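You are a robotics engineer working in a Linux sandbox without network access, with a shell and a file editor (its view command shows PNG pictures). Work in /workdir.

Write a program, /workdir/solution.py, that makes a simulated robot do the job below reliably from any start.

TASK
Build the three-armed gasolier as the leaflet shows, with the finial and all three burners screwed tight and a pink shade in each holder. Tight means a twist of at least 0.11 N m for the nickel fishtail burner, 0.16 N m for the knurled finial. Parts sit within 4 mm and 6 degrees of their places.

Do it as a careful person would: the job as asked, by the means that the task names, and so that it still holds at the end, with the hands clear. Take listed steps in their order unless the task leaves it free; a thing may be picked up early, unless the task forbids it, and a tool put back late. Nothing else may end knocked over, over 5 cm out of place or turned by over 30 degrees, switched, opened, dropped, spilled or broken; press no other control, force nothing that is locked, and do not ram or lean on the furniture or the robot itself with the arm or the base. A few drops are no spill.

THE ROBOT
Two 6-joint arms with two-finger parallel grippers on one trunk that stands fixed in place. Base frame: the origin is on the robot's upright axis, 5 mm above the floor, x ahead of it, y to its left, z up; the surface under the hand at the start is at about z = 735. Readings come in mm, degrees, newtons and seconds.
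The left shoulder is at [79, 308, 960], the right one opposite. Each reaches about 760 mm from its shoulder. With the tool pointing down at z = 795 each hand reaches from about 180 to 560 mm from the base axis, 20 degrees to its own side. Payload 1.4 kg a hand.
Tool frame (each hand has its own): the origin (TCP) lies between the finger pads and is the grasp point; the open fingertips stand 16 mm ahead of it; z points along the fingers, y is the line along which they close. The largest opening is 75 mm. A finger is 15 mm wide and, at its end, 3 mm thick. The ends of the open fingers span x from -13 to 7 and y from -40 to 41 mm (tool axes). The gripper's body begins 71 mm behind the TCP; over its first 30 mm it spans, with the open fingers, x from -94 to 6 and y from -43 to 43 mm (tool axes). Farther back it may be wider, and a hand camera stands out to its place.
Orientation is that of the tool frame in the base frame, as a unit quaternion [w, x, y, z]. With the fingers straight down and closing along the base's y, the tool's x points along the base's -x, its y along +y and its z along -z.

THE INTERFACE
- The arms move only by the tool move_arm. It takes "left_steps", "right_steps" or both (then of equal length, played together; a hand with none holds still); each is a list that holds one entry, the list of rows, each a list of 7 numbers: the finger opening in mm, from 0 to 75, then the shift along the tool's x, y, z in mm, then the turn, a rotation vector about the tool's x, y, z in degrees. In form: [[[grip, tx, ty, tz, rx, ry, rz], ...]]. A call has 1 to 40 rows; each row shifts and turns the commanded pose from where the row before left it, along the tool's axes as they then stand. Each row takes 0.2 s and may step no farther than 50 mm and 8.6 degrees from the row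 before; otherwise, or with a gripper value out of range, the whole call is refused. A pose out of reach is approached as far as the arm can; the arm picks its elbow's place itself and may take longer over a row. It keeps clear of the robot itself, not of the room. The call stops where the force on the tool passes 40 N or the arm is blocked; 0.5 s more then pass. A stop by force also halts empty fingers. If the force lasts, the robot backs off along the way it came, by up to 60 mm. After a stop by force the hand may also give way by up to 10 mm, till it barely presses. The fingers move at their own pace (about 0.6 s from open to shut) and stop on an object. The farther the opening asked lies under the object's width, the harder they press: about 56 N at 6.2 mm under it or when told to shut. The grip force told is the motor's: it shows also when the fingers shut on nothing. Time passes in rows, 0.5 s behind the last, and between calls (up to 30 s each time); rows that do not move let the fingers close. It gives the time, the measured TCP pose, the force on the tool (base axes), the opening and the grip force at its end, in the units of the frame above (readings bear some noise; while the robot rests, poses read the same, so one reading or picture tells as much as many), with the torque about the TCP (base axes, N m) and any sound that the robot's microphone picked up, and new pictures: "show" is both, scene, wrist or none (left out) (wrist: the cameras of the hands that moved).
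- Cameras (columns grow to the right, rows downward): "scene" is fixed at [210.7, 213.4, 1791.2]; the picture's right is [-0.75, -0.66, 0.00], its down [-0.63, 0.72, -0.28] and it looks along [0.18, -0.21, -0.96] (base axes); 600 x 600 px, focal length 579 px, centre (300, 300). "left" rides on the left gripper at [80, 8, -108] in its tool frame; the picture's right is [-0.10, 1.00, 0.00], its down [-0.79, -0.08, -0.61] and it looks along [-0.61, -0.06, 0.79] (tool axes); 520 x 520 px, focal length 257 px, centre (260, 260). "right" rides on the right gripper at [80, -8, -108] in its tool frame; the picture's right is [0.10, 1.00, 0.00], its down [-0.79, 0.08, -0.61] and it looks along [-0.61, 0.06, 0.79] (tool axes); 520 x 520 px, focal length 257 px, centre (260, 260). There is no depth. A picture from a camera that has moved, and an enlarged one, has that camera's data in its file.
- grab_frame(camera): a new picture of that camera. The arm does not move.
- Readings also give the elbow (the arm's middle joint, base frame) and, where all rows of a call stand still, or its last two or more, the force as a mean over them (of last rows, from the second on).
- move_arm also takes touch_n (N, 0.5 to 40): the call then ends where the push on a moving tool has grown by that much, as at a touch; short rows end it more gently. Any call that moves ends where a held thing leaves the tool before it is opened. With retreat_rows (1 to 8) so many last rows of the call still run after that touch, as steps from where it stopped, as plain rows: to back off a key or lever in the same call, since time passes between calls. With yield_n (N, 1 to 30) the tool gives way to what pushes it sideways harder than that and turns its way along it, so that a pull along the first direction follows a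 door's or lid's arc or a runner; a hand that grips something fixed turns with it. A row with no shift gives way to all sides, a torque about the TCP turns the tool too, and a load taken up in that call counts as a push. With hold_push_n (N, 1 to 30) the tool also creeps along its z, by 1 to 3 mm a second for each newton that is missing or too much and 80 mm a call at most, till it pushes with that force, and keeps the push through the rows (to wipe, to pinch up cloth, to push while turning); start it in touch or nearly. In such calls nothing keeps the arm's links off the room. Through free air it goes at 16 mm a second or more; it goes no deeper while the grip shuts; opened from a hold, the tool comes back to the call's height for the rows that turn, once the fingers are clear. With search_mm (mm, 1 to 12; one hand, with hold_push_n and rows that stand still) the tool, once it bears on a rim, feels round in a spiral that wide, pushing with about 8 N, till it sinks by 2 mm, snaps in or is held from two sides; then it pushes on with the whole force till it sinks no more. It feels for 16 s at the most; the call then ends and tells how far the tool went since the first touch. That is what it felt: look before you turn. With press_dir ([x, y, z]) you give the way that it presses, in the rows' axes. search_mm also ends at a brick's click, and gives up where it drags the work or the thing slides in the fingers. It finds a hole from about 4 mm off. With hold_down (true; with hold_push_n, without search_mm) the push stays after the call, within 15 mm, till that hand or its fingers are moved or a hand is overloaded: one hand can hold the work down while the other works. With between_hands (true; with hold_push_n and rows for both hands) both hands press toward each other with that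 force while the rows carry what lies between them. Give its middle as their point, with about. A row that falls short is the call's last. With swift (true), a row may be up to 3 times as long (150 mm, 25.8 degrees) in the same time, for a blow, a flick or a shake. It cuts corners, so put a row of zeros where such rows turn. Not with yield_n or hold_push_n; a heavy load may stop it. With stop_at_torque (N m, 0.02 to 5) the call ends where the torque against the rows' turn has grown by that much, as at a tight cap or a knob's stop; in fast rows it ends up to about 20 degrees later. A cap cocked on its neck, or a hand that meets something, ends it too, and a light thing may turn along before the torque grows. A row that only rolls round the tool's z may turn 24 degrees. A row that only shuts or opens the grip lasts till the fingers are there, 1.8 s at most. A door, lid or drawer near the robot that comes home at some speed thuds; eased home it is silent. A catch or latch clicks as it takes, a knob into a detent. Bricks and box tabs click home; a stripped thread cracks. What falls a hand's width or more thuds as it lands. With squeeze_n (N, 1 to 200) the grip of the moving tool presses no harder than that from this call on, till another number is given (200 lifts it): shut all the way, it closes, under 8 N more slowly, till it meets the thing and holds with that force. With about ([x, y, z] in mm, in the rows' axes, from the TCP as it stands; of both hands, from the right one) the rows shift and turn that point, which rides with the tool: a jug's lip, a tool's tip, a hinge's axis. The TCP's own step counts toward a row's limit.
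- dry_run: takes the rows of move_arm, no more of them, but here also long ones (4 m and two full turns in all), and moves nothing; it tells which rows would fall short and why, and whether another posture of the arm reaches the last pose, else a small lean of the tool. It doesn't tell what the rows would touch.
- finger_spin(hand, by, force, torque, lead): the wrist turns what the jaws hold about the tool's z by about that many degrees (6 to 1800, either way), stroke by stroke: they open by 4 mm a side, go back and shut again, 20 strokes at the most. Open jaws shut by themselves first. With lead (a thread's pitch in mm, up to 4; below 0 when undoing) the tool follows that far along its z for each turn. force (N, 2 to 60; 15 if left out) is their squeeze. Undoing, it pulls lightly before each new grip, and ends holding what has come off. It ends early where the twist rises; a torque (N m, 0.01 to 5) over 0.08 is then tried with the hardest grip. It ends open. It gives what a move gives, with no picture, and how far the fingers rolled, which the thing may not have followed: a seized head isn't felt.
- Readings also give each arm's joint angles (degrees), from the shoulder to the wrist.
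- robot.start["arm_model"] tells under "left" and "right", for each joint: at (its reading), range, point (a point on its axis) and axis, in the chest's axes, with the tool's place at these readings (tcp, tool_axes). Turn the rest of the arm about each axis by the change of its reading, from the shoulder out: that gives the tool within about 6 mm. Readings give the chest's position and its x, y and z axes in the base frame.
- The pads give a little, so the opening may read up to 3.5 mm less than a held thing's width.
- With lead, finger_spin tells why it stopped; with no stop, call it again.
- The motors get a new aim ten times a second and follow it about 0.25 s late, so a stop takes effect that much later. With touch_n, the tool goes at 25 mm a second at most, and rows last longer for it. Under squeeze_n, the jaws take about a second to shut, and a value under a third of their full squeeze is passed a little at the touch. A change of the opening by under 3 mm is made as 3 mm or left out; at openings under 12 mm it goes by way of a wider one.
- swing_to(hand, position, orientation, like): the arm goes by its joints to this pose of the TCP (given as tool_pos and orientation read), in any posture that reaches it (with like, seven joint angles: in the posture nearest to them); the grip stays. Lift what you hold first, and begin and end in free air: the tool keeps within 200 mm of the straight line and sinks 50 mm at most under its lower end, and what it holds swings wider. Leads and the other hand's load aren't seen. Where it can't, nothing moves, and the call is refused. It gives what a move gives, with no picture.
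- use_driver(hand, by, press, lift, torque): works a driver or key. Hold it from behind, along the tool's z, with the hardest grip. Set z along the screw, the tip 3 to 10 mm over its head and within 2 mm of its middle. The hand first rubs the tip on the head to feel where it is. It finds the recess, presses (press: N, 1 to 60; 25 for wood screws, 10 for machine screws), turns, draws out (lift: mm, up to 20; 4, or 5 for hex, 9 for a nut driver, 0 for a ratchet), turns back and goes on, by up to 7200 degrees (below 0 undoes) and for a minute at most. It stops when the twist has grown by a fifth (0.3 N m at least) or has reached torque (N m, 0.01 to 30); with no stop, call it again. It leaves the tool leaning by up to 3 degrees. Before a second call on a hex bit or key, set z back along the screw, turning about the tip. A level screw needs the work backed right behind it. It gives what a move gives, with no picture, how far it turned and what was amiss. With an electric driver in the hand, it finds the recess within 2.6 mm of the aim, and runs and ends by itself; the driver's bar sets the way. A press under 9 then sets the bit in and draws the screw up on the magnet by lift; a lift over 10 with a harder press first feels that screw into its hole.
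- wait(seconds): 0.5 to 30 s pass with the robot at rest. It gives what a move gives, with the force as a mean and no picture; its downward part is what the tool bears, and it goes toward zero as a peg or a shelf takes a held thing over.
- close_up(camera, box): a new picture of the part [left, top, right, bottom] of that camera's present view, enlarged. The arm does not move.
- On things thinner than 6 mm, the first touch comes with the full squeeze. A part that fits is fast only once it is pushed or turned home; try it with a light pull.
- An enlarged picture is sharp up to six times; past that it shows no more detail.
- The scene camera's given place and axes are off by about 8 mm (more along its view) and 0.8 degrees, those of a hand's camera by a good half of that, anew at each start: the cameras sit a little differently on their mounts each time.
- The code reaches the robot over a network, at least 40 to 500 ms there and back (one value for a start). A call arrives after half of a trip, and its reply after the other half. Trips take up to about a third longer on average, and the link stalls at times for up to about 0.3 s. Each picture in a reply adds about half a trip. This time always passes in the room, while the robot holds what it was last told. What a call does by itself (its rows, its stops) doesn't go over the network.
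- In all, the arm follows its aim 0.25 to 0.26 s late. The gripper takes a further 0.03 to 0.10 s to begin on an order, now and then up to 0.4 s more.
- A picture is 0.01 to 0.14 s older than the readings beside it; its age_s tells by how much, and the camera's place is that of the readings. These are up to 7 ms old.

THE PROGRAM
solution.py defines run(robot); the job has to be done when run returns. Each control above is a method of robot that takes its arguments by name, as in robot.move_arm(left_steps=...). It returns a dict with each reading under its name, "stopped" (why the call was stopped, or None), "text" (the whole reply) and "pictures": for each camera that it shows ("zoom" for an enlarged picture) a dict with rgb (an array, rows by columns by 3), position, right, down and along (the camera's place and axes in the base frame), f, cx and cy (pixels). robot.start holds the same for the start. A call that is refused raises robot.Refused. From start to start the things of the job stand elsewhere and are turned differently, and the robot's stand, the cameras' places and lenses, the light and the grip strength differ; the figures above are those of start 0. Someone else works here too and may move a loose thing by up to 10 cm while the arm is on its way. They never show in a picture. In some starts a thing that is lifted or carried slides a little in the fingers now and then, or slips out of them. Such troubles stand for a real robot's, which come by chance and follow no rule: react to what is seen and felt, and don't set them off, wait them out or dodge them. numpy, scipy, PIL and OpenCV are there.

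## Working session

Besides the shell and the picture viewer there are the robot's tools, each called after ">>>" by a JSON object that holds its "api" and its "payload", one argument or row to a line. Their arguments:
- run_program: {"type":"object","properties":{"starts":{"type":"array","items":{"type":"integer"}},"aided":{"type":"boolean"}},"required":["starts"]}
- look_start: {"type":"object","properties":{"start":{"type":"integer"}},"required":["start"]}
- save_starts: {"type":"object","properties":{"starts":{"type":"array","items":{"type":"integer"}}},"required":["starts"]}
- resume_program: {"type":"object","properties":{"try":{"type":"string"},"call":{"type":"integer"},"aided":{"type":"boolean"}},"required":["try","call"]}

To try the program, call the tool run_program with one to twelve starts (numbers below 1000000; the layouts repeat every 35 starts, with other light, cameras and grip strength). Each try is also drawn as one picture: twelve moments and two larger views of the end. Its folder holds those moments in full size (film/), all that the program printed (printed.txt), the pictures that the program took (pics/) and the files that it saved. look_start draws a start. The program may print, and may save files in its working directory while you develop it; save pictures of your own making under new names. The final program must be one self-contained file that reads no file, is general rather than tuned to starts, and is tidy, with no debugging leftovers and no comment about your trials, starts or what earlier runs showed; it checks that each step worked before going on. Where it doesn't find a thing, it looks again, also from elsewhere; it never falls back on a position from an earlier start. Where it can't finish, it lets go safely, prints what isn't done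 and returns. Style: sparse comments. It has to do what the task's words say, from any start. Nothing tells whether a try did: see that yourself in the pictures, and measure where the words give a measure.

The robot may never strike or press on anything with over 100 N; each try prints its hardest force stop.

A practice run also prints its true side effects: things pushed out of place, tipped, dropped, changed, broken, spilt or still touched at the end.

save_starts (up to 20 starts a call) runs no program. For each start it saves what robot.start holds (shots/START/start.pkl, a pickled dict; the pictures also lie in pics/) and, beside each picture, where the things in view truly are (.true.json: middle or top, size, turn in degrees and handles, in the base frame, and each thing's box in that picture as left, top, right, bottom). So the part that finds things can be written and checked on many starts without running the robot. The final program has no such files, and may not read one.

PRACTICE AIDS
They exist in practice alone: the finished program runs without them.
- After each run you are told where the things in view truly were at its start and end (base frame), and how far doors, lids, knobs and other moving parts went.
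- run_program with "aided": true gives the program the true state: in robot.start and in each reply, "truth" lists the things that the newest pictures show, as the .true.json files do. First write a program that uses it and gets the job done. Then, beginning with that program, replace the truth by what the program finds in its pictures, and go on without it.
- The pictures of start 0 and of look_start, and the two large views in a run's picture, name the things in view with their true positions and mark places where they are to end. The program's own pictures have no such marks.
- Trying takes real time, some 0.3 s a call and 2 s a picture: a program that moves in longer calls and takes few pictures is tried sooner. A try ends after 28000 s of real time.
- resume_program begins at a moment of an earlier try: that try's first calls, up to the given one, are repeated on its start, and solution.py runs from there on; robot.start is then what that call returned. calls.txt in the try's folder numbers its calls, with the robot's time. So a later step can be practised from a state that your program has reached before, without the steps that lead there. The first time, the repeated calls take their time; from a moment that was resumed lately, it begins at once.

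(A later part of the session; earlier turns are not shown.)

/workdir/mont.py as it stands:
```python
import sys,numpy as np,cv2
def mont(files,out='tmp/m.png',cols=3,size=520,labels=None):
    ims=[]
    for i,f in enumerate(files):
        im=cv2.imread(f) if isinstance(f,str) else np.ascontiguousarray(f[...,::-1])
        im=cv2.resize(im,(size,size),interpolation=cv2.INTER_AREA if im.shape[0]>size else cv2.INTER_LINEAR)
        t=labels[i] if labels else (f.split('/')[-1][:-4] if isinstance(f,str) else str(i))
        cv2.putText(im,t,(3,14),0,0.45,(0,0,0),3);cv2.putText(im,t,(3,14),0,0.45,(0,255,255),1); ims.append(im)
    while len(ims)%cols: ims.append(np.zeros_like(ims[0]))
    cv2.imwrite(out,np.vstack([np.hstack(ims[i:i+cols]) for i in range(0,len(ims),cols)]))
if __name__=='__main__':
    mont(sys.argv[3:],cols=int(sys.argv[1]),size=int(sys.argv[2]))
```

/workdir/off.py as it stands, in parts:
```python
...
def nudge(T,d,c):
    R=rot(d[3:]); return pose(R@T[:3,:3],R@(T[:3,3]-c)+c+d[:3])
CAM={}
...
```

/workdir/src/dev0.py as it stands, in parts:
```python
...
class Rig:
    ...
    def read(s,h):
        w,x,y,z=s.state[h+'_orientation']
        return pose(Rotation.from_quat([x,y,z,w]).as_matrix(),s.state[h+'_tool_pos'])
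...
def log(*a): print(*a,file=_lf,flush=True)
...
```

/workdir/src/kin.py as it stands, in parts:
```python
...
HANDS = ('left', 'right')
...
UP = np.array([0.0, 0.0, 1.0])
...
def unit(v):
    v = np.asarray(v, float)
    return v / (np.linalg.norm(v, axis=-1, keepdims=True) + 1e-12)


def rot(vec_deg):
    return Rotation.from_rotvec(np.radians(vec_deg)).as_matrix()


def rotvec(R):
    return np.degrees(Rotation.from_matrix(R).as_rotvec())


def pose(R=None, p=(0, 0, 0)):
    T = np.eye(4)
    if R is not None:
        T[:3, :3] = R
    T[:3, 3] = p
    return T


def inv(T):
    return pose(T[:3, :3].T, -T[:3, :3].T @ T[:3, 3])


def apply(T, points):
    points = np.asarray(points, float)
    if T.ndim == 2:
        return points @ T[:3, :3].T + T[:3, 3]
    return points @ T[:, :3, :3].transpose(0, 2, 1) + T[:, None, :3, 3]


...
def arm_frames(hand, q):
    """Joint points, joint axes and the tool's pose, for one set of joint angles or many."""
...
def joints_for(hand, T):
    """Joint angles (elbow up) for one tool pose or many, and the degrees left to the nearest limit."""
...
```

```bash
cd /workdir && cat src/dev0.py src/e4.py off.py
```

```text
import time, pickle, os
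np.set_printoptions(precision=2, suppress=True, linewidth=200)
class Rig:
    def __init__(s, robot):
        s.r=robot; s.state=dict(robot.start); s.log=[]; s.n=0
        s.cmd={h:s.read(h) for h in HANDS}; s.grip={h:75.0 for h in HANDS}
        s.keep('start',robot.start,{})
    def keep(s,name,r,kw):
        e={k:v for k,v in s.state.items() if k not in('pictures','arm_model')}
        e['call']=name; e['n']=s.n; e['kw']=kw; e['cmd']={h:s.cmd[h].copy() for h in HANDS}
        e['pictures']={c:{k:v for k,v in p.items() if k!='rgb'} for c,p in (r.get('pictures') or {}).items()}
        s.log.append(e)
    def call(s,name,**kw):
        r=getattr(s.r,name)(**kw); s.n+=1
        s.state.update({k:v for k,v in r.items() if v is None or not isinstance(v,str) or k in('text','stopped')}); s.keep(name,r,kw); return r
    def save(s): pickle.dump(s.log,open('log.pkl','wb'))
    def read(s,h):
        w,x,y,z=s.state[h+'_orientation']
        return pose(Rotation.from_quat([x,y,z,w]).as_matrix(),s.state[h+'_tool_pos'])
    def q(s,h): return np.delete(s.state[h+'_joint angles'],2)
    def rows(s,h,Ts,mm=40,deg=8):
        rows=[];poses=[];A=s.cmd[h]
        for B in Ts:
            rv=rotvec(B[:3,:3]@A[:3,:3].T); d=B[:3,3]-A[:3,3]
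            n=int(max(1,np.ceil(np.linalg.norm(d)/mm),np.ceil(np.linalg.norm(rv)/deg))); P=A
            for i in range(1,n+1):
                Q=pose(rot(rv*i/n)@A[:3,:3],A[:3,3]+d*i/n); D=inv(P)@Q
                rows.append([float(s.grip[h]),*map(float,D[:3,3]),*map(float,rotvec(D[:3,:3]))]); poses.append(Q); P=Q
            A=B
        return rows,poses
    def go(s,h,*Ts,mm=40,deg=8,**kw):
        rows,poses=s.rows(h,Ts,mm,deg)
        for i in range(0,len(rows),40):
            s.cmd[h]=poses[min(i+39,len(rows)-1)]
            r=s.call('move_arm',**{h+'_steps':[rows[i:i+40]]},**kw)
            if r['stopped']: print('STOP',r['stopped']); break
        return r
    def err(s,h):
        T=s.read(h); C=s.cmd[h]
        return f"dp{T[:3,3]-C[:3,3]} dr{rotvec(T[:3,:3]@C[:3,:3].T)} dq{s.q(h)-joints_for(h,C)[0]} F{s.state[h+'_wrist_force']} M{s.state[h+'_wrist_torque']} t{s.state['clock']}"
CAM={h:pose(np.array([[-0.0995*SIDE[h],0.995,0],[-0.788,-0.0788*SIDE[h],-0.6106],[-0.6076,-0.0608*SIDE[h],0.792]]).T,[80,8*SIDE[h],-108]) for h in HANDS}
import cv2
_lf=open('log.txt','w')
def log(*a): print(*a,file=_lf,flush=True)
def proj(p,X):
    d=np.asarray(X,float)-p['position']; z=d@p['along']
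    return np.array([d@p['right']/z*p['f']+p['cx'],d@p['down']/z*p['f']+p['cy']]),z
def snap(g,cam,name,box=None):
    r=g.call('grab_frame',camera=cam) if box is None else g.call('close_up',camera=cam,box=[int(b) for b in box])
    p=list(r['pictures'].values())[0]; f=f'{g.n:04d}_{name}.png'; cv2.imwrite(f,p['rgb'][...,::-1]); g.log[-1]['file']=f; g.log[-1]['cam']=cam
    return p
def zoom_at(g,cam,p,X,size,name):
    u,z=proj(p,X); W=p['rgb'].shape[0]; w=int(min(W,max(W/6,size*p['f']/z)))
    if z<0 or u.min()<0 or u.max()>W: return
    a=np.clip(np.round(u-w/2),0,W-w); return snap(g,cam,name,[*a,*(a+w)])
def run(robot):
    g=Rig(robot); rng=np.random.default_rng(int(abs(robot.start['pictures']['scene']['position'][0]*10)))
    tr={}
    def note():
        for t in g.state['truth']: tr[t['name'],tuple(np.round(np.array(t['centre'])/10))]=t
    note()
    for c in HANDS: snap(g,c,c); note()
    for c in HANDS:
        for b in ([0,0,260,260],[260,0,520,260]): snap(g,c,c,b); note()
    bs=[t for t in tr.values() if 'board' in t['name']]; b=bs[0]
    B=pose(rot([0,0,b['yaw']+90]),[*b['centre'][:2],b['foot_top_z'][0]])@pose(None,(0,-570*('arm' in b['name']),0)); Bi=inv(B); z0=B[2,3]
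    parts=[t for t in tr.values() if 'board' not in t['name'] and 'leaf' not in t['name']]
    fing=[build('finger').skin(14),build('finger-').skin(14)]; body={h:body_shape(CAM[h]).skin(25) for h in HANDS}
    def cloud(h,Q):
        P,A,T=arm_frames(h,Q); pts=np.vstack([fing[0]+[0,37,0],fing[1]-[0,37,0],fing[0],body[h]])
        L=[P[:,2]*(1-a)+P[:,3]*a for a in np.linspace(0,1,7)]+[P[:,1]*(1-a)+P[:,2]*a for a in (.4,.7)]+[P[:,4]+SIDE[h]*A[:,4]*65]
        return np.concatenate([apply(T,pts),np.stack(L,1)],1),np.r_[np.zeros(len(pts)),np.full(len(L),48)]
    def box(X,lo,hi): return np.linalg.norm(np.maximum(np.maximum(np.array(lo)-X,X-hi),0),axis=-1)
    from scipy.spatial import cKDTree
    def clear(h,Q):
        X,r=cloud(h,Q); Y=apply(Bi,X); d=np.minimum(Y[...,2]-25,Y[...,1]+367)
        d=np.minimum(d,box(Y,(90,700,0),(420,900,220))); d=np.minimum(d,box(Y,(300,-330,0),(480,-130,150)))
        d=np.minimum(d,np.max([(175-Y[...,0])*.82+Y[...,2]*.57,abs(Y[...,1]-285)-235,Y[...,2]-268],0))
        for t in parts:
            c=t['centre']; d=np.minimum(d,np.hypot(np.maximum(np.hypot(X[...,0]-c[0],X[...,1]-c[1])-min(55,max(t['size'])*.6),0),np.maximum(X[...,2]-t['foot_top_z'][1],0)))
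        d=np.minimum(d,box(X,(-200,-450,800),(125,450,895))); d=np.minimum(d,np.hypot(X[...,0],X[...,1])-40)
        o='left' if h=='right' else 'right'; O,ro=cloud(o,g.q(o)[None])
        d=np.minimum(d,cKDTree(O[0][ro==0]).query(X,distance_upper_bound=200)[0]-15); d=np.minimum(d,cKDTree(O[0][ro>0]).query(X,distance_upper_bound=200)[0]-55)
        own=np.where(r==0,np.hypot(X[...,0]-60,X[...,1]-300*SIDE[h])-90,999)
        return np.minimum(d-r,own).min()
    sp=robot.start['pictures']['scene']
    def scene_pics():
        snap(g,'scene','scene')
        for k in range(2): zoom_at(g,'scene',sp,np.array(parts[rng.integers(len(parts))]['centre'])+rng.normal(size=3)*30,rng.uniform(180,450),'scene')
    kinds=sorted({t['name'] for t in parts}); n=0; tries=0
    while n<NVIEW and tries<60000:
        tries+=1; h=HANDS[(n//2)%2] if tries%3000<2500 else HANDS[rng.integers(2)]
        k=kinds[rng.integers(len(kinds))]; c=[t for t in parts if t['name']==k]; t=c[rng.integers(len(c))]; c=np.array(t['centre'])
        if c[1]*SIDE[h]<-230: continue
        hd=np.degrees(np.arctan2(c[1]-300*SIDE[h],c[0]-60))
        R=rot([0,0,hd])@rot([0,-rng.uniform(0,25),0])@tool_rotation(rng.uniform(-110,110),rng.uniform(-40,40),rng.normal()*8)
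        dist=rng.uniform(*[(170,230),(200,300),(280,430)][n%3]); ray=unit([rng.uniform(-.4,.4),rng.uniform(-.7,-.05),1])
        T=pose(R,c-R@apply(CAM[h],ray*dist)); q,m=joints_for(h,T)
        if m<4: continue
        if clear(h,q[None])<22: continue
        q0=joints_for(h,g.cmd[h])[0]; Q=np.linspace(q0,q,int(abs(q-q0).max()/5)+2)
        if clear(h,Q[1:])<min(22,clear(h,Q[:1])-1): continue
        g.grip[h]=float(rng.choice([75,75,60,50,35,20,10,0])); Ts=list(arm_frames(h,Q[1:])[2])
        r=g.go(h,*Ts,Ts[-1],Ts[-1],mm=48,deg=8.4)
        if r['stopped']: g.cmd[h]=g.read(h)
        n+=1; p=snap(g,h,h); note()
        zoom_at(g,h,p,c,max(t['size'])*1.2+50,h)
        w=int(rng.uniform(200,330)); a=rng.integers(0,520-w); b=rng.integers(0,340-w); snap(g,h,h,[a,b,a+w,b+w])
        if n%8==0: scene_pics()
    log(n,tries)
    g.save()
NVIEW=48
import sys,pickle,json,glob,os,time
for f in ('kin','shapes','parts0'): exec(open(f'/workdir/src/{f}.py').read())
if os.path.exists('/workdir/par.json'): PAR.update(json.load(open('/workdir/par.json')))
from mont import mont
np.set_printoptions(precision=2,suppress=True,linewidth=200)
SH={k:build(k) for k in list(PAR)+['finger-']}
for k in SH: SH[k].kind=k
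class View:
    def __init__(s,p,rgb):
        s.rgb=rgb; s.f=p['f']; s.c=np.array([p['cx'],p['cy']])-0.5
        U,_,V=np.linalg.svd(np.array([p['right'],p['down'],p['along']]).T); s.T0=pose(U@V,p['position']); s.T=s.T0.copy(); s.W=rgb.shape[0]; s._g={}; s.absent=set()
    def img(s,sig):
        if sig not in s._g: s._g[sig]=cv2.log(cv2.GaussianBlur(s.rgb.astype('f4'),(0,0),sig)+40)
        return s._g[sig]
    def px(s,X): return X[...,:2]/X[...,2:]*s.f+s.c
def visible(v,objs,i,T=None):
    T=v.T if T is None else T
    sh,To=objs[i]; M=inv(T)@To; c=apply(M,sh.middle)
    if i in v.absent or c[2]<-sh.radius or (c[2]>2*sh.radius and abs(v.px(c)-v.W/2).max()>v.W/2+2*sh.radius*v.f/c[2]): return np.zeros((0,10))
    e=sh.edges(apply(inv(To),T[:3,3]))
    if sh.radius<150: e=e[::max(1,int(round(1.5*c[2]/v.f)))]
    X=apply(M,e[:,:3]); u=v.px(X); k=(X[:,2]>20)&(u>3).all(1)&(u<v.W-4).all(1); e=e[k]
    P=apply(To,e[:,:3]+0.45*e[:,6:9]); w=T[:3,3]-P; L=np.linalg.norm(w,axis=1); w/=L[:,None]; ok=np.ones(len(e),bool)
    for j,(s2,T2) in enumerate(objs):
        if not ok.any(): break
        if j in v.absent or (np.linalg.norm(np.cross(apply(T2,s2.middle)-T[:3,3],w[::7]),axis=1)>s2.radius+3).all(): continue
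        ok[ok]=np.isinf(s2.hit(apply(inv(T2),P[ok]),w[ok]@T2[:3,:3],L[ok]))
    return e[ok]
def geom(v,M,e):
    X=apply(M,e[:,:3]); u=v.px(X); t=unit(v.px(X+0.01*e[:,3:6]@M[:3,:3].T)-u); n=t[:,::-1]*[1,-1]
    n*=np.where(((v.px(X+0.01*e[:,6:9]@M[:3,:3].T)-u)*n).sum(1)<0,-1,1)[:,None]
    G=np.column_stack([n,-(n*X[:,:2]).sum(1)/X[:,2]])*(v.f/X[:,2:])
    return X,u,n,G
def strength(v,u,n,R,sig=0.8,step=1.0):
    d=np.arange(-R-1,R+2)*step; t=n[:,::-1]*[1,-1]; im=v.img(sig); S=0
    for a in (-2,0,2):
        p=(u[:,None]+a*step*t[:,None]+d[None,:,None]*n[:,None]).astype('f4')
        S=S+cv2.remap(im,p[...,0],p[...,1],cv2.INTER_LINEAR,borderMode=cv2.BORDER_REPLICATE)/3
    return np.linalg.norm(S[:,2:]-S[:,:-2],axis=2)
def peaks(S,step=1.0,thr=0.03):
    a,b,c=S[:,:-2],S[:,1:-1],S[:,2:]; pk=(b>a)&(b>=c)&(b>thr)
    off=(np.arange(b.shape[1])-(b.shape[1]-1)/2+np.where(pk,0.5*(a-c)/(a-2*b+c-1e-9),0))*step
    mx=cv2.dilate(S,np.ones((1,7)))[:,1:-1]
    return off,np.where(pk&(b>0.4*mx),b/(b+0.1),0)
def draw(v,objs,T=None,k=1):
    T=v.T if T is None else T
    im=cv2.resize(v.rgb,None,fx=k,fy=k)
    for i,(sh,To) in enumerate(objs):
        for u in v.px(apply(inv(T)@To,visible(v,objs,i,T)[:,:3])): cv2.circle(im,tuple(np.round(((u+.5)*k-.5)*16).astype(int)),10,(0,255,0),-1,cv2.LINE_AA,4)
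    return im
def kind_of(t): return 'rack' if 'arm parts' in t['name'] else t['name'].split()[-1]
def truth_pose(t,az=None):
    k=kind_of(t); R=rot([0,0,t['yaw']]); c=np.array([0,0,t['size'][2]/2.])
    if k=='stand': R=rot([0,0,t['yaw']+90]); c[0]=10
    if k in('board','rack','leaflet'): R=rot([0,0,t['yaw']+90]); c[0]=96.5*(k=='leaflet')
    elif k=='arm':
        c[0]=44.25; Q=rot(rot([0,0,az or 0])@[0,t['tilt'],0]); R=rot([0,0,t['yaw']-np.degrees(np.arctan2(Q[1,0],Q[0,0]))])@Q
    elif az is not None and k!='stand': R=rot([0,0,az])@rot([0,t['tilt'],0])
    return pose(R,t['centre']-R@c)
def nudge(T,d,c):
    R=rot(d[3:]); return pose(R@T[:3,:3],R@(T[:3,3]-c)+c+d[:3])
CAM={}
for h in HANDS:
    d=pickle.load(open('/workdir/shots/0/start.pkl','rb')) if h=='left' else d
    w,x,y,z=d[h+'_orientation']; CAM[h]=inv(pose(Rotation.from_quat([x,y,z,w]).as_matrix(),d[h+'_tool_pos']))@View(d['pictures'][h],d['pictures'][h]['rgb']).T0
def grip_mask(h):
    f=f'/workdir/tmp/mask_{h}.png'
    if not os.path.exists(f):
        m=np.mean([pickle.load(open(f'/workdir/shots/{s}/start.pkl','rb'))['pictures'][h]['rgb'].max(2)<60 for s in range(35)],0)>0.35
        m[:205]=0; m=m.astype('u1'); m[330:]=cv2.dilate(m,np.ones((60,60)))[330:]; cv2.imwrite(f,cv2.dilate(m,np.ones((17,17)))*255)
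    return cv2.imread(f,0)>0
GM={h:grip_mask(h) for h in HANDS}
def unmasked(v,X):
    if v.cam=='scene': return np.ones(len(X),bool)
    u=np.clip(X[:,:2]/X[:,2:]*257.2+260,0,519).astype(int); return ~GM[v.cam][u[:,1],u[:,0]]
def orient(v,sig):
    key=('o',sig)
    if key not in v._g:
        im=v.img(1.0); gx=cv2.Sobel(im,-1,1,0);gy=cv2.Sobel(im,-1,0,1); a=(gx*gx).sum(2);b=(gy*gy).sum(2);c=(gx*gy).sum(2); m=a+b+0.15
        v._g[key]=cv2.GaussianBlur(np.dstack([(a-b)/m,2*c/m]),(0,0),sig)
    return v._g[key]
def oscore(v,u,n,sig):
    O=orient(v,sig); p=np.round(u).astype(int); ok=((p>=0)&(p<v.W)).all(-1); p=np.clip(p,0,v.W-1); o=O[p[...,1],p[...,0]]
    return ((o[...,0]*(n[:,0]**2-n[:,1]**2)+o[...,1]*2*n[:,0]*n[:,1])*ok)
def coarse_cam(v,objs,rng=40,rr=7):
    U=[];N=[]
    for i,(sh,To) in enumerate(objs):
        e=visible(v,objs,i)
        if sh.radius<150: e=e[e[:,9]>0][::2]
        X,u,n,G=geom(v,inv(v.T)@To,e); k=unmasked(v,X); U.append(X[k]);N.append(n[k])
    X=np.vstack(U);n=np.vstack(N)
    if len(X)<60: return 0
    k=np.random.permutation(len(X))[:500]; X=X[k];n=n[k]
    best=np.zeros(6); sd=np.array([8,8,8,2.5,2.5,2.5])*rng/40; r=np.random.default_rng(0); P=np.zeros((1,6))
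    for it,sig in enumerate((5,5,3,3,3,2,2,1.2,1.2)):
        P=np.vstack([P,P[r.integers(len(P),size=2500 if it==0 else 600)]]); P[30:]+=r.normal(size=P[30:].shape)*sd*(1 if it==0 else 0.45*0.75**it)
        Y=X@rot(P[:,3:])-P[:,None,:3]; sc=oscore(v,v.px(Y),n,sig).mean(1); o=np.argsort(-sc)[:30]; P=P[o]
    R=rot(P[0,3:]); v.T=v.T@pose(R,R@P[0,:3]); return sc.max()
def match(v,objs,i,R,e=None):
    sh,To=objs[i]; e=visible(v,objs,i) if e is None else e; X,u,n,G=geom(v,inv(v.T)@To,e); k=unmasked(v,X)
    if k.sum()<8: return None
    e,X,u,n,G=e[k],X[k],u[k],n[k],G[k]
    off,w=peaks(strength(v,u,n,int(R*1.5)+2)); w=w*np.exp(-.5*(off/(R/1.5))**2); j=w.argmax(1); r=off[np.arange(len(j)),j]; w=w.max(1)**2/(w.sum(1)+0.1)
    return e,apply(To,e[:,:3]),G@v.T[:3,:3].T,r,w
def bundle(groups,objs,sds,Rs=(4,3,2,1.5,1.2),keep=None,nominal=None):
    """groups: lists of views sharing one pose; sds: per object prior sd (6)"""
    nominal=nominal or [o[1].copy() for o in objs]; no=len(objs); N=6*(no+len(groups)); E={}
    for it,R in enumerate(Rs):
        H=np.zeros((N,N)); g=np.zeros(N); recs=[]
        for i,(sh,To) in enumerate(objs):
            d=np.r_[apply(To,sh.middle)-apply(nominal[i],sh.middle),rotvec(To[:3,:3]@nominal[i][:3,:3].T)]; p=1/np.array(sds[i],float)**2; H[6*i:6*i+6,6*i:6*i+6]+=np.diag(p); g[6*i:6*i+6]-=p*d
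        for a,vs in enumerate(groups):
            o=6*(no+a); H[o:o+6,o:o+6]+=np.diag([.1,.1,.1,1,1,1]); sw=0;sn=0
            for v in vs:
                for i,(sh,To) in enumerate(objs):
                    if it in(0,3): E[id(v),i]=visible(v,objs,i)
                    if len(E[id(v),i])<8: continue
                    m=match(v,objs,i,R,E[id(v),i])
                    if m is None: continue
                    e,P,G,r,w=m; sw+=(w*(abs(r)<1)).sum(); sn+=len(w); w=w*0.3
                    J=np.hstack([G,np.radians(np.cross(P-apply(To,sh.middle),G)),-G,-np.radians(np.cross(P-v.T[:3,3],G))]); ix=np.r_[6*i:6*i+6,o:o+6]
                    H[np.ix_(ix,ix)]+=J.T@(J*w[:,None]); g[ix]+=J.T@(w*r); recs.append((v,i,e,G,r,w,J,ix))
                v._g={}
            vs[0].score=sw/(sn+1); vs[0].n=sn
        d=np.linalg.solve(H,g)
        for i,(sh,To) in enumerate(objs): objs[i]=(sh,nudge(To,d[6*i:6*i+6],apply(To,sh.middle)))
        for a,vs in enumerate(groups):
            T=nudge(vs[0].T,d[6*(no+a):6*(no+a)+6],vs[0].T[:3,3])
            for v in vs: v.T=T
    C=np.linalg.inv(H)
    for a,vs in enumerate(groups): o=6*(no+a); vs[0].cov=C[o:o+6,o:o+6]
    return recs,H,d
```

```bash
cd /workdir && cat fitrun.py showfit.py fitpar.py mont.py && ls runs/008_start35 | head -20 && ls runs/008_start35/film runs/007_start2 && ls start0 start0/pics
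```

```text
exec(open('/workdir/off.py').read())
def load_run(run):
    L=pickle.load(open(f'{run}/log.pkl','rb')); items=[]
    for e in L:
        for t in e['truth']:
            if kind_of(t) not in SH or not t['name'].startswith(('gasolier','scroll','pierced','pink','bronze','nickel','knurled')): continue
            m=[i for i in items if i['t']['name']==t['name'] and np.linalg.norm(np.subtract(i['t']['centre'],t['centre']))<1.8]
            if m: m[0]['last']=e['n']
            else: items.append(dict(t=t,first=e['n'],last=e['n'],a=0,b=1e9))
    for name,cnt in (('arm',3),('holder',3),('shade',3),('burner',3),('cover',1),('finial',1),('stand',1)):
        c=sorted([i for i in items if kind_of(i['t'])==name],key=lambda i:i['first'])
        if len(c)>cnt:
            for j in c:
                old=[i for i in c if i['last']<j['first'] and i['b']>1e8 and np.linalg.norm(np.subtract(i['t']['centre'],j['t']['centre']))<115]
                if old:
                    o=min(old,key=lambda i:np.linalg.norm(np.subtract(i['t']['centre'],j['t']['centre']))); o['b']=j['first']-1; j['a']=j['first']; e=L[j['first']]
                    print('  moved',name,o['t']['centre'],j['t']['centre'],'calls',o['last'],j['first'],'t',e['clock'],'hands',[np.round(np.subtract(x[h+'_tool_pos'],o['t']['centre'])) for x in (L[o['last']],e) for h in HANDS])
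    groups=[]; scene={}; lastmove=0
    for e in L:
        if e['call']=='move_arm': lastmove=e['n']
        if 'file' in e:
            v=View(list(e['pictures'].values())[0],cv2.imread(f"{run}/{e['file']}")[...,::-1].copy()); v.cam=e['cam']; v.e=e; v.key=('scene',0) if v.cam=='scene' else (v.cam,lastmove)
            v.absent={k for k,i in enumerate(items) if not i['a']<=e['n']<=i['b']}
            if v.key not in scene: scene[v.key]=[]; groups.append(scene[v.key])
            scene[v.key].append(v)
    return L,items,groups
def sd_of(t):
    k=kind_of(t); a=.05 if t['tilt']==0 else .5
    return [.3,.3,.3,a,a,.3 if k in('stand','board','rack','leaflet','arm') or t['tilt']==0 else 8] if t['tilt']<8 else [.3,.3,.3,4,4,8]
def restore(run):
    L,items,groups=load_run(run); F=pickle.load(open(f'{run}/fit.pkl','rb'))
    for g in groups:
        for v in g: v.T=F['cams'][v.key][0]; v.score=F['cams'][v.key][1]
    return items,groups,[(SH[k],T) for k,T in F['objs']],F['nominal']
def store(run,groups,objs,nominal):
    pickle.dump(dict(objs=[(s.kind,T) for s,T in objs],nominal=nominal,cams={g[0].key:(g[0].T,g[0].score,g[0].cov,g[0].T0,g[0].e) for g in groups}),open(f'{run}/fit.pkl','wb'))
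def fitrun(run):
    L,items,groups=load_run(run); objs=[(SH[kind_of(i['t'])],truth_pose(i['t'])) for i in items]
    easy=[k for k,i in enumerate(items) if (i['t']['tilt']==0 or i['t']['tilt']==3) and i['a']==0 and i['b']>1e8]
    o=[objs[k] for k in easy]; ab={id(v):v.absent for g in groups for v in g}
    for g in groups:
        g[0].sc=coarse_cam(g[0],o,15 if g[0].cam=='scene' else 40); g[0]._g={}
        for v in g: v.T=g[0].T; v.absent=set()
    bundle([g[:1] for g in groups],o,[[.1]*3+[.03]*3]*len(o),(4,3,2,1.5))
    for g in groups:
        for v in g: v.T=g[0].T; v.absent=ab[id(v)]
    hard=[k for k in range(len(items)) if k not in easy and items[k]['t']['tilt']>0]; AZ=np.arange(0,360,8); S={k:np.zeros(len(AZ)) for k in hard}
    for g in groups:
        v=g[0]
        if v.score<.25: continue
        for k in hard:
            c=apply(inv(v.T),items[k]['t']['centre'])
            if k in v.absent or not 0<c[2]<400 or abs(c[:2]/c[2]).max()>1 or not unmasked(v,c[None])[0]: continue
            for a,az in enumerate(AZ):
                T=truth_pose(items[k]['t'],az); e=objs[k][0].edges(apply(inv(T),v.T[:3,3])); e=e[e[:,9]>0]; X,u,n,G=geom(v,inv(v.T)@T,e); S[k][a]+=oscore(v,u,n,1.2).mean()
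        v._g={}
    for k in hard: objs[k]=(objs[k][0],truth_pose(items[k]['t'],AZ[S[k].argmax()]))
    nominal=[T.copy() for s,T in objs]
    bundle(groups,objs,[sd_of(i['t']) for i in items],(6,4,3,2,1.5,1.2),nominal=nominal)
    sc=np.array([g[0].score for g in groups]); print(run,len(objs),'scores',np.sort(sc)[:6],np.median(sc),'az',[round(S[k].max(),1) for k in hard],flush=True)
    store(run,groups,objs,nominal)
if __name__=='__main__':
    for r in sys.argv[1:]: fitrun(r)
import sys; argv=sys.argv[1:]
exec(open('/workdir/fitrun.py').read().split("if __name__")[0])
want=argv[0].split(','); n=int(argv[1]); best={k:[] for k in want}
for run in argv[2:]:
    items,groups,objs,nominal=restore(run)
    for g in groups:
        for v in g[1:2]:
            for i,(sh,To) in enumerate(objs):
                if sh.kind in want and v.score>.2:
                    c=apply(inv(v.T)@To,sh.middle); u=v.px(c); r=sh.radius*v.f/c[2]*.9
                    if c[2]>0 and abs(u-v.W/2).max()<v.W/2-r*.6 and unmasked(v,c[None])[0] and v.f/c[2]>2:
                        k=480/(2*r); w=View(dict(f=v.f*k,cx=0,cy=0,right=[1,0,0],down=[0,1,0],along=[0,0,1],position=[0,0,0]),cv2.warpAffine(v.rgb,np.array([[k,0,-k*(u[0]-r)],[0,k,-k*(u[1]-r)]]),(480,480),flags=cv2.INTER_CUBIC)); w.c=(v.c-u+r)*k; w.T=v.T; w.absent=v.absent
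                        best[sh.kind].append((v.f/c[2],w,objs))
ims=[]
for k in want: ims+=[draw(w,o) for s,w,o in sorted(best[k],key=lambda x:-x[0])[:n]]
mont(ims,cols=4,size=480)
import sys; argv=sys.argv[1:]
exec(open('/workdir/fitrun.py').read().split("if __name__")[0])
import copy
from scipy.spatial import cKDTree
kinds=['stand','arm','holder','cover','burner','finial','shade','board','rack','leaflet']
def raw(sh,eye): return np.vstack([s.edges(eye) for s in sh.solids+sh.hollows])
FlatField0=FlatField
for rep in range(int(argv[0])):
    idx={};var={};n=0
    FlatField=lambda *a:None
    for k in kinds:
        idx[k]=[];var[k]=[]
        for key,vals in PAR[k].items():
            for j,x in enumerate(vals):
                if x==0: continue
                for eps in (.002,):
                    P=copy.deepcopy(PAR[k]); P[key][j]+=eps; var[k].append(build(k,P))
                idx[k].append((key,j,n)); n+=1
    FlatField=FlatField0
    HH=np.zeros((n,n)); gg=np.zeros(n); st={k:[0,0,0] for k in kinds}
    for run in argv[1:]:
        items,groups,objs,nominal=restore(run); good=[g for g in groups if g[0].score>.2]
        recs,H,d=bundle(groups,objs,[sd_of(i['t']) for i in items],(4,3,2.5) if rep==0 and int(argv[0])>2 else (3,2,1.6),nominal=nominal); store(run,groups,objs,nominal)
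        B=np.zeros((len(H),n)); A=np.zeros((n,n)); b=np.zeros(n)
        for v,i,e,G,r,w,J,ix in recs:
            sh,To=objs[i]; k=sh.kind; scale=np.median(np.linalg.norm(G,axis=1))
            if scale<(2.2 if sh.radius<150 else 1.0) or v.score<.2: continue
            eye=apply(inv(To),v.T[:3,3]); e0=raw(sh,eye); dd,m=cKDTree(e0[:,:3]).query(e[:,:3]); e0=e0[m]; Gl=G@To[:3,:3]; Jp=[]
            for s2 in var[k]:
                e2=raw(s2,eye); D=e2[np.minimum(m,len(e2)-1),:3]-e0[:,:3]
                if abs(D).max()>.02: D=e2[cKDTree(e2[:,:3]).query(e0[:,:3])[1],:3]-e0[:,:3]; D[abs(D).max(1)>.02]=0
                Jp.append((D*Gl).sum(1)/.002)
            Jp=np.array(Jp).T; ip=[x[2] for x in idx[k]]; r=r-J@d[ix]
            A[np.ix_(ip,ip)]+=Jp.T@(Jp*w[:,None]); b[ip]+=Jp.T@(w*r); B[np.ix_(ix,ip)]+=J.T@(Jp*w[:,None])
            st[k][0]+=(w*(abs(r)<1)).sum()/.3; st[k][1]+=len(w)
        HH+=A-B.T@np.linalg.solve(H,B); gg+=b
        del groups,recs,good
    C=np.linalg.inv(HH+np.eye(n)*10); x=np.clip(1.3*C@gg,-.6,.6)
    for k in kinds:
        for key,j,m in idx[k]: PAR[k][key][j]=round(PAR[k][key][j]+x[m],3)
        SH[k]=build(k); SH[k].kind=k
    print(rep,{k:round(float(s[0]/(s[1]+1)),3) for k,s in st.items()},flush=True)
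    json.dump(PAR,open('/workdir/par.json','w'))
for k in kinds: print(k,{a:' '.join(f'{x:.2f}'.rstrip('0').rstrip('.') for x in b) for a,b in PAR[k].items()})
import sys,numpy as np,cv2
def mont(files,out='tmp/m.png',cols=3,size=520,labels=None):
    ims=[]
    for i,f in enumerate(files):
        im=cv2.imread(f) if isinstance(f,str) else np.ascontiguousarray(f[...,::-1])
        im=cv2.resize(im,(size,size),interpolation=cv2.INTER_AREA if im.shape[0]>size else cv2.INTER_LINEAR)
        t=labels[i] if labels else (f.split('/')[-1][:-4] if isinstance(f,str) else str(i))
        cv2.putText(im,t,(3,14),0,0.45,(0,0,0),3);cv2.putText(im,t,(3,14),0,0.45,(0,255,255),1); ims.append(im)
    while len(ims)%cols: ims.append(np.zeros_like(ims[0]))
    cv2.imwrite(out,np.vstack([np.hstack(ims[i:i+cols]) for i in range(0,len(ims),cols)]))
if __name__=='__main__':
    mont(sys.argv[3:],cols=int(sys.argv[1]),size=int(sys.argv[2]))
0001_left.png
0002_right.png
0003_left.png
0004_left.png
0005_right.png
0006_right.png
0008_left.png
0009_left.png
0010_left.png
0012_left.png
0013_left.png
0014_left.png
0016_right.png
0017_right.png
0018_right.png
0020_right.png
0021_right.png
0022_right.png
0024_left.png
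0025_left.png
runs/007_start2:
0004_grip.png
0005_grip.png
0006_own.png
0007_own.png
0009_grip.png
0010_grip.png
0011_own.png
0012_own.png
0014_grip.png
0015_grip.png
0016_own.png
0017_own.png
0019_grip.png
0020_grip.png
0021_own.png
0022_own.png
0024_grip.png
0025_grip.png
0026_own.png
0027_own.png
0029_grip.png
0030_grip.png
0031_own.png
0032_own.png
0035_own.png
0037_own.png
calls.txt
film
film.png
log.pkl
log.txt
pics
printed.txt
solution.py

runs/008_start35/film:
00_0s.png
01_19s.png
02_37s.png
03_55s.png
04_73s.png
05_88s.png
06_113s.png
07_148s.png
08_167s.png
09_206s.png
10_230s.png
11_247s.png
start0:
pics

start0/pics:
000_left.json
000_left.png
000_right.json
000_right.png
000_scene.json
000_scene.png
```

View /workdir/start0/pics/000_scene.png

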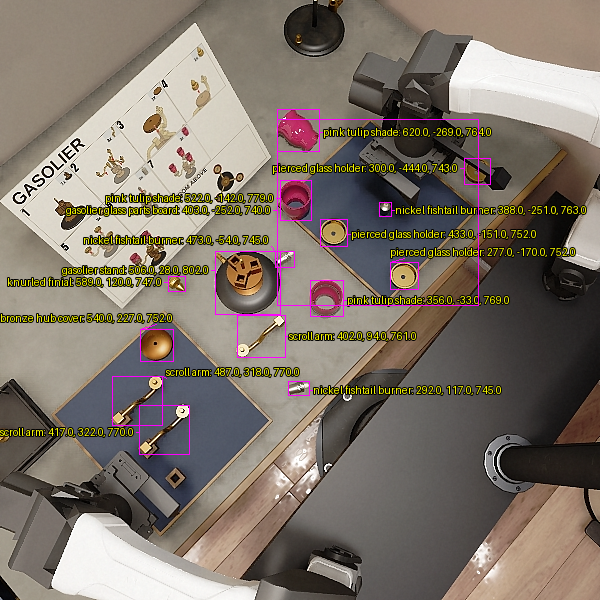

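View /workdir/start0/pics/000_left.png

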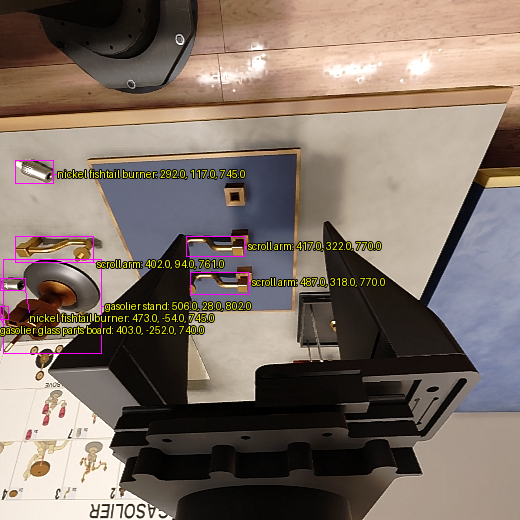

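```bash
cd /workdir && cat > errfit.py <<'E'
exec(open('/workdir/off.py').read())
from scipy.optimize import least_squares
D={}
for run in sorted(glob.glob('runs/008_*')):
    F=pickle.load(open(run+'/fit.pkl','rb')); L=pickle.load(open(run+'/log.pkl','rb'))
    for h in HANDS:
        rows=[]; qp=np.delete(L[0][h+'_joint angles'],2)
        for key,(T,sc,cov,T0,e) in F['cams'].items():
            if key[0]!=h: continue
            q=np.delete(e[h+'_joint angles'],2); Tt=T0@inv(CAM[h]); q2=joints_for(h,Tt)[0]
            w,x,y,z=e[h+'_orientation']; Tr=pose(Rotation.from_quat([x,y,z,w]).as_matrix(),e[h+'_tool_pos'])
            qc=joints_for(h,e['cmd'][h])[0]
            if sc>.25: rows.append(dict(q=q,T=T,T0=T0,Tr=Tr,cov=cov,dq=q-qp,qc=qc,C=inv(Tr)@T0))
            qp=q
        D[run[-2:],h]=rows
if __name__=='__main__':
    for k,rows in D.items():
        h=k[1]; print(k,len(rows),'C',np.mean([r['C'][:3,3] for r in rows],0),np.std([r['C'][:3,3] for r in rows],0),np.mean([rotvec(inv(CAM[h])[:3,:3]@r['C'][:3,:3]) for r in rows],0), 'fk-read',np.std([arm_frames(h,r['q'])[2][:3,3]-r['Tr'][:3,3] for r in rows],0),np.mean([arm_frames(h,r['q'])[2][:3,3]-r['Tr'][:3,3] for r in rows],0),'sd',np.median([np.sqrt(np.diag(r['cov'])) for r in rows],0))
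    def feats(h,r,which):
        P,A,T=arm_frames(h,r['q']); c=r['T0'][:3,3]
        J=np.hstack([np.radians(np.cross(A,c-P)),A]).T
        out={}
        out['off']=J
        R=r['T0'][:3,:3]; Z=np.zeros((3,3)); out['cam']=np.block([[R,Z],[Z,R]])
        out['base']=np.block([[np.eye(3),np.radians(np.cross(np.eye(3),c-P[0])).T],[Z,np.eye(3)]])
        return out
    def model(h,r,x,opt):
        P,A,T=arm_frames(h,r['q']); 
        ms=[(1.2,(P[1]+P[2])/2,1),(1.0,(P[2]+P[3])/2,2),(.45,P[4],3),(.9,apply(T,[-44,0,-90]),5)]
        tau=np.array([sum(m*9.81e-3*(np.cross(c-P[j],-UP)@A[j]) for m,c,n in ms if n>=j) for j in range(6)])
        q=r['q']+x[:6]
        if 'flex' in opt: q=q+x[12:18]*tau
        if 'gain' in opt: q=q+x[18:24]*(r['q']-[0,20,90,60,90,0])/100
        if 'lash' in opt: q=q+x[24:30]*np.sign(r['dq'])
        if 'glash' in opt: q=q+x[36:42]*np.tanh(tau/.02)
        if 'fric' in opt: q=q+x[42:48]*(r['qc']-r['q'])
        if 'sin' in opt: q=q+x[48:54]*np.sin(np.radians(r['q']))+x[54:60]*np.cos(np.radians(r['q']))
        T2=arm_frames(h,q)[2]@inv(T)@r['T0']@pose(rot(x[9:12]),x[6:9])
        if 'base' in opt: T2=nudge(T2,x[30:36],P[0])
        if 'len' in opt: T2[:3,3]+=x[60]*unit(P[2]-P[1])+x[61]*unit(P[3]-P[2])+x[62]*unit(P[4]-P[3])
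        return np.r_[T2[:3,3]-r['T'][:3,3],rotvec(T2[:3,:3]@r['T'][:3,:3].T)]
    for opt in sys.argv[1:]:
        print('==',opt)
        for k,rows in D.items():
            W=[np.linalg.cholesky(np.linalg.inv(r['cov']*4+np.diag([.2,.2,.2,.05,.05,.05])**2)).T for r in rows]
            f=lambda x:np.r_[np.concatenate([w@model(k[1],r,x,opt) for r,w in zip(rows,W)]),x/5]
            s=least_squares(f,np.zeros(63),loss='soft_l1',f_scale=2,max_nfev=8); E=np.array([model(k[1],r,s.x,opt) for r in rows])
            x=s.x; print(k,'mad',1.48*np.median(abs(E),0),'off',x[:6],'cam',x[6:12],*[f'\n      {n} {x[a:a+6]}' for n,a in (('flex',12),('gain',18),('lash',24),('base',30),('glash',36),('fric',42),('sin',48),('sin',54),('len',60)) if n in opt])
E
time python errfit.py none flex
```

```text
('35', 'left') 25 C [  79.35    6.94 -107.66] [0.19 0.22 0.16] [-0.05  0.15  0.08] fk-read [0.22 0.18 0.26] [-0.07 -0.01 -0.07] sd [0.27 0.24 0.26 0.05 0.06 0.04]
('35', 'right') 23 C [  80.8    -7.46 -108.23] [0.14 0.2  0.16] [-0.14 -0.01  0.07] fk-read [0.2  0.22 0.23] [-0.    0.06 -0.05] sd [0.23 0.24 0.18 0.05 0.05 0.03]
('38', 'left') 22 C [  79.31    6.96 -107.67] [0.2  0.17 0.12] [-0.03  0.17  0.04] fk-read [0.32 0.17 0.24] [ 0.01  0.   -0.05] sd [0.35 0.31 0.26 0.06 0.09 0.04]
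('38', 'right') 22 C [  80.81   -7.45 -108.16] [0.2  0.19 0.14] [-0.13  0.02  0.05] fk-read [0.2  0.22 0.24] [0.02 0.05 0.04] sd [0.35 0.26 0.24 0.04 0.07 0.03]
('40', 'left') 24 C [  79.36    6.99 -107.63] [0.21 0.21 0.17] [-0.05  0.14  0.05] fk-read [0.23 0.19 0.24] [-0.05 -0.06 -0.08] sd [0.28 0.26 0.25 0.05 0.08 0.03]
('40', 'right') 25 C [  81.27   -7.59 -107.84] [0.24 0.17 0.14] [-0.09  0.02  0.05] fk-read [0.23 0.25 0.19] [0.06 0.05 0.01] sd [0.28 0.25 0.23 0.05 0.06 0.03]
('45', 'left') 25 C [  79.32    7.02 -107.69] [0.21 0.17 0.17] [-0.06  0.22  0.01] fk-read [0.19 0.25 0.2 ] [0.06 0.02 0.06] sd [0.22 0.24 0.25 0.05 0.06 0.03]
('45', 'right') 24 C [  80.77   -7.48 -108.19] [0.18 0.16 0.18] [-0.15  0.07  0.01] fk-read [0.21 0.18 0.21] [ 0.   -0.02 -0.11] sd [0.32 0.28 0.25 0.06 0.08 0.04]
== none
('35', 'left') mad [1.84 2.07 1.32 0.33 0.33 0.26] off [-0.25  0.77 -1.18  1.88 -0.21 -0.02] cam [ 2.33 -2.35  0.7  -0.21 -0.98  1.23]
('35', 'right') mad [7.63 3.21 4.09 0.46 1.14 0.24] off [-0.21  2.32 -1.36  2.34  2.82  1.04] cam [-0.08  0.16  0.47  0.9  -0.79  0.87]
('38', 'left') mad [6.71 7.82 8.99 0.47 0.72 0.26] off [-0.71 -2.5   3.39 -6.01 -0.77 -3.92] cam [ 3.03 -4.14 -2.18 -0.36  2.42 -2.72]
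('38', 'right') mad [3.26 2.88 2.64 0.46 0.39 0.31] off [-1.09  1.31 -1.56  2.61 -0.29 -3.3 ] cam [-1.53  4.69 11.68  0.15 -0.24  0.04]
('40', 'left') mad [1.46 3.21 2.28 0.67 0.32 0.2 ] off [-0.37  0.84 -1.22  1.65 -1.8   1.37] cam [-0.38 -6.79  5.7  -0.37 -0.2   0.7 ]
('40', 'right') mad [3.4  4.08 2.22 0.39 0.43 0.14] off [ 0.54  2.31 -3.3   3.65  3.2  -2.17] cam [-1.36  3.54  3.09 -0.12 -0.05  0.5 ]
('45', 'left') mad [4.26 2.87 2.32 0.37 0.72 0.35] off [ 1.09 -0.2   1.31 -2.83  1.84  1.18] cam [-0.19  7.19 -7.33 -0.36 -1.3   1.88]
('45', 'right') mad [1.65 0.86 1.09 0.4  0.46 0.2 ] off [ 0.19  0.03  0.6  -0.79  0.54  0.7 ] cam [-1.53  0.4  -1.43 -0.21  0.75 -0.64]
== flex
('35', 'left') mad [6.55 2.94 2.62 0.58 0.89 1.12] off [ 0.01  0.02  0.01  0.06  0.04 -0.26] cam [ 0.01 -0.01 -0.01  0.01 -0.14  0.19] 
      flex [-0.   -0.    0.15  0.07  0.    0.  ]
('35', 'right') mad [6.67 3.75 3.21 1.06 0.5  0.3 ] off [ 0.01  3.57 -0.82  3.28  3.06  1.03] cam [-0.15  0.06  0.81  0.78 -0.5   1.25] 
      flex [ 0.   -0.06 -0.4   1.23 -0.53  0.  ]
('38', 'left') mad [3.73 9.41 4.6  0.84 0.9  0.26] off [-0.76 -6.05  3.33 -6.8  -0.82 -4.57] cam [ 3.99 -1.82 -3.13  0.17  2.55 -3.47] 
      flex [-0.    0.4   0.35 -0.94  0.45  0.  ]
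('38', 'right') mad [17.39  6.29  3.57  0.77  1.32  0.44] off [-0.44  1.02 -0.33  0.18  0.15 -1.64] cam [-0.46  0.52  0.49 -0.76  0.02 -0.87] 
      flex [-0.    0.01  0.2   0.63 -0.04  0.  ]
('40', 'left') mad [2.39 3.68 1.89 0.44 0.55 0.18] off [-0.46  2.76 -2.08  0.82 -1.95  1.47] cam [-1.17 -3.75  2.14  0.03 -0.27  0.89] 
      flex [-0.   -0.15  0.15  0.15 -2.61  0.  ]
('40', 'right') mad [6.29 5.45 3.27 0.62 0.62 0.65] off [ 0.39  2.21 -0.51  2.77  2.81 -1.75] cam [-0.59  1.54  1.48 -0.18  0.4  -0.48] 
      flex [ 0.   -0.02 -0.51  1.32 -0.63  0.  ]
('45', 'left') mad [9.77 2.7  2.48 0.54 1.8  0.33] off [ 0.96 -0.43 -0.13 -0.16  1.01 -0.49] cam [-0.11  0.05 -0.14 -0.32 -0.18  0.78] 
      flex [ 0.   -0.   -0.1   0.19  0.02  0.  ]
('45', 'right') mad [0.76 0.89 0.54 0.39 0.34 0.19] off [ 0.22 -0.81  1.33 -0.51  0.59  0.73] cam [-1.7  -1.57  0.79 -0.3   0.79 -0.63] 
      flex [ 0.    0.06 -0.18  0.59  0.89  0.  ]
real	1m22.609s
user	1m33.479s
sys	0m0.072s
```

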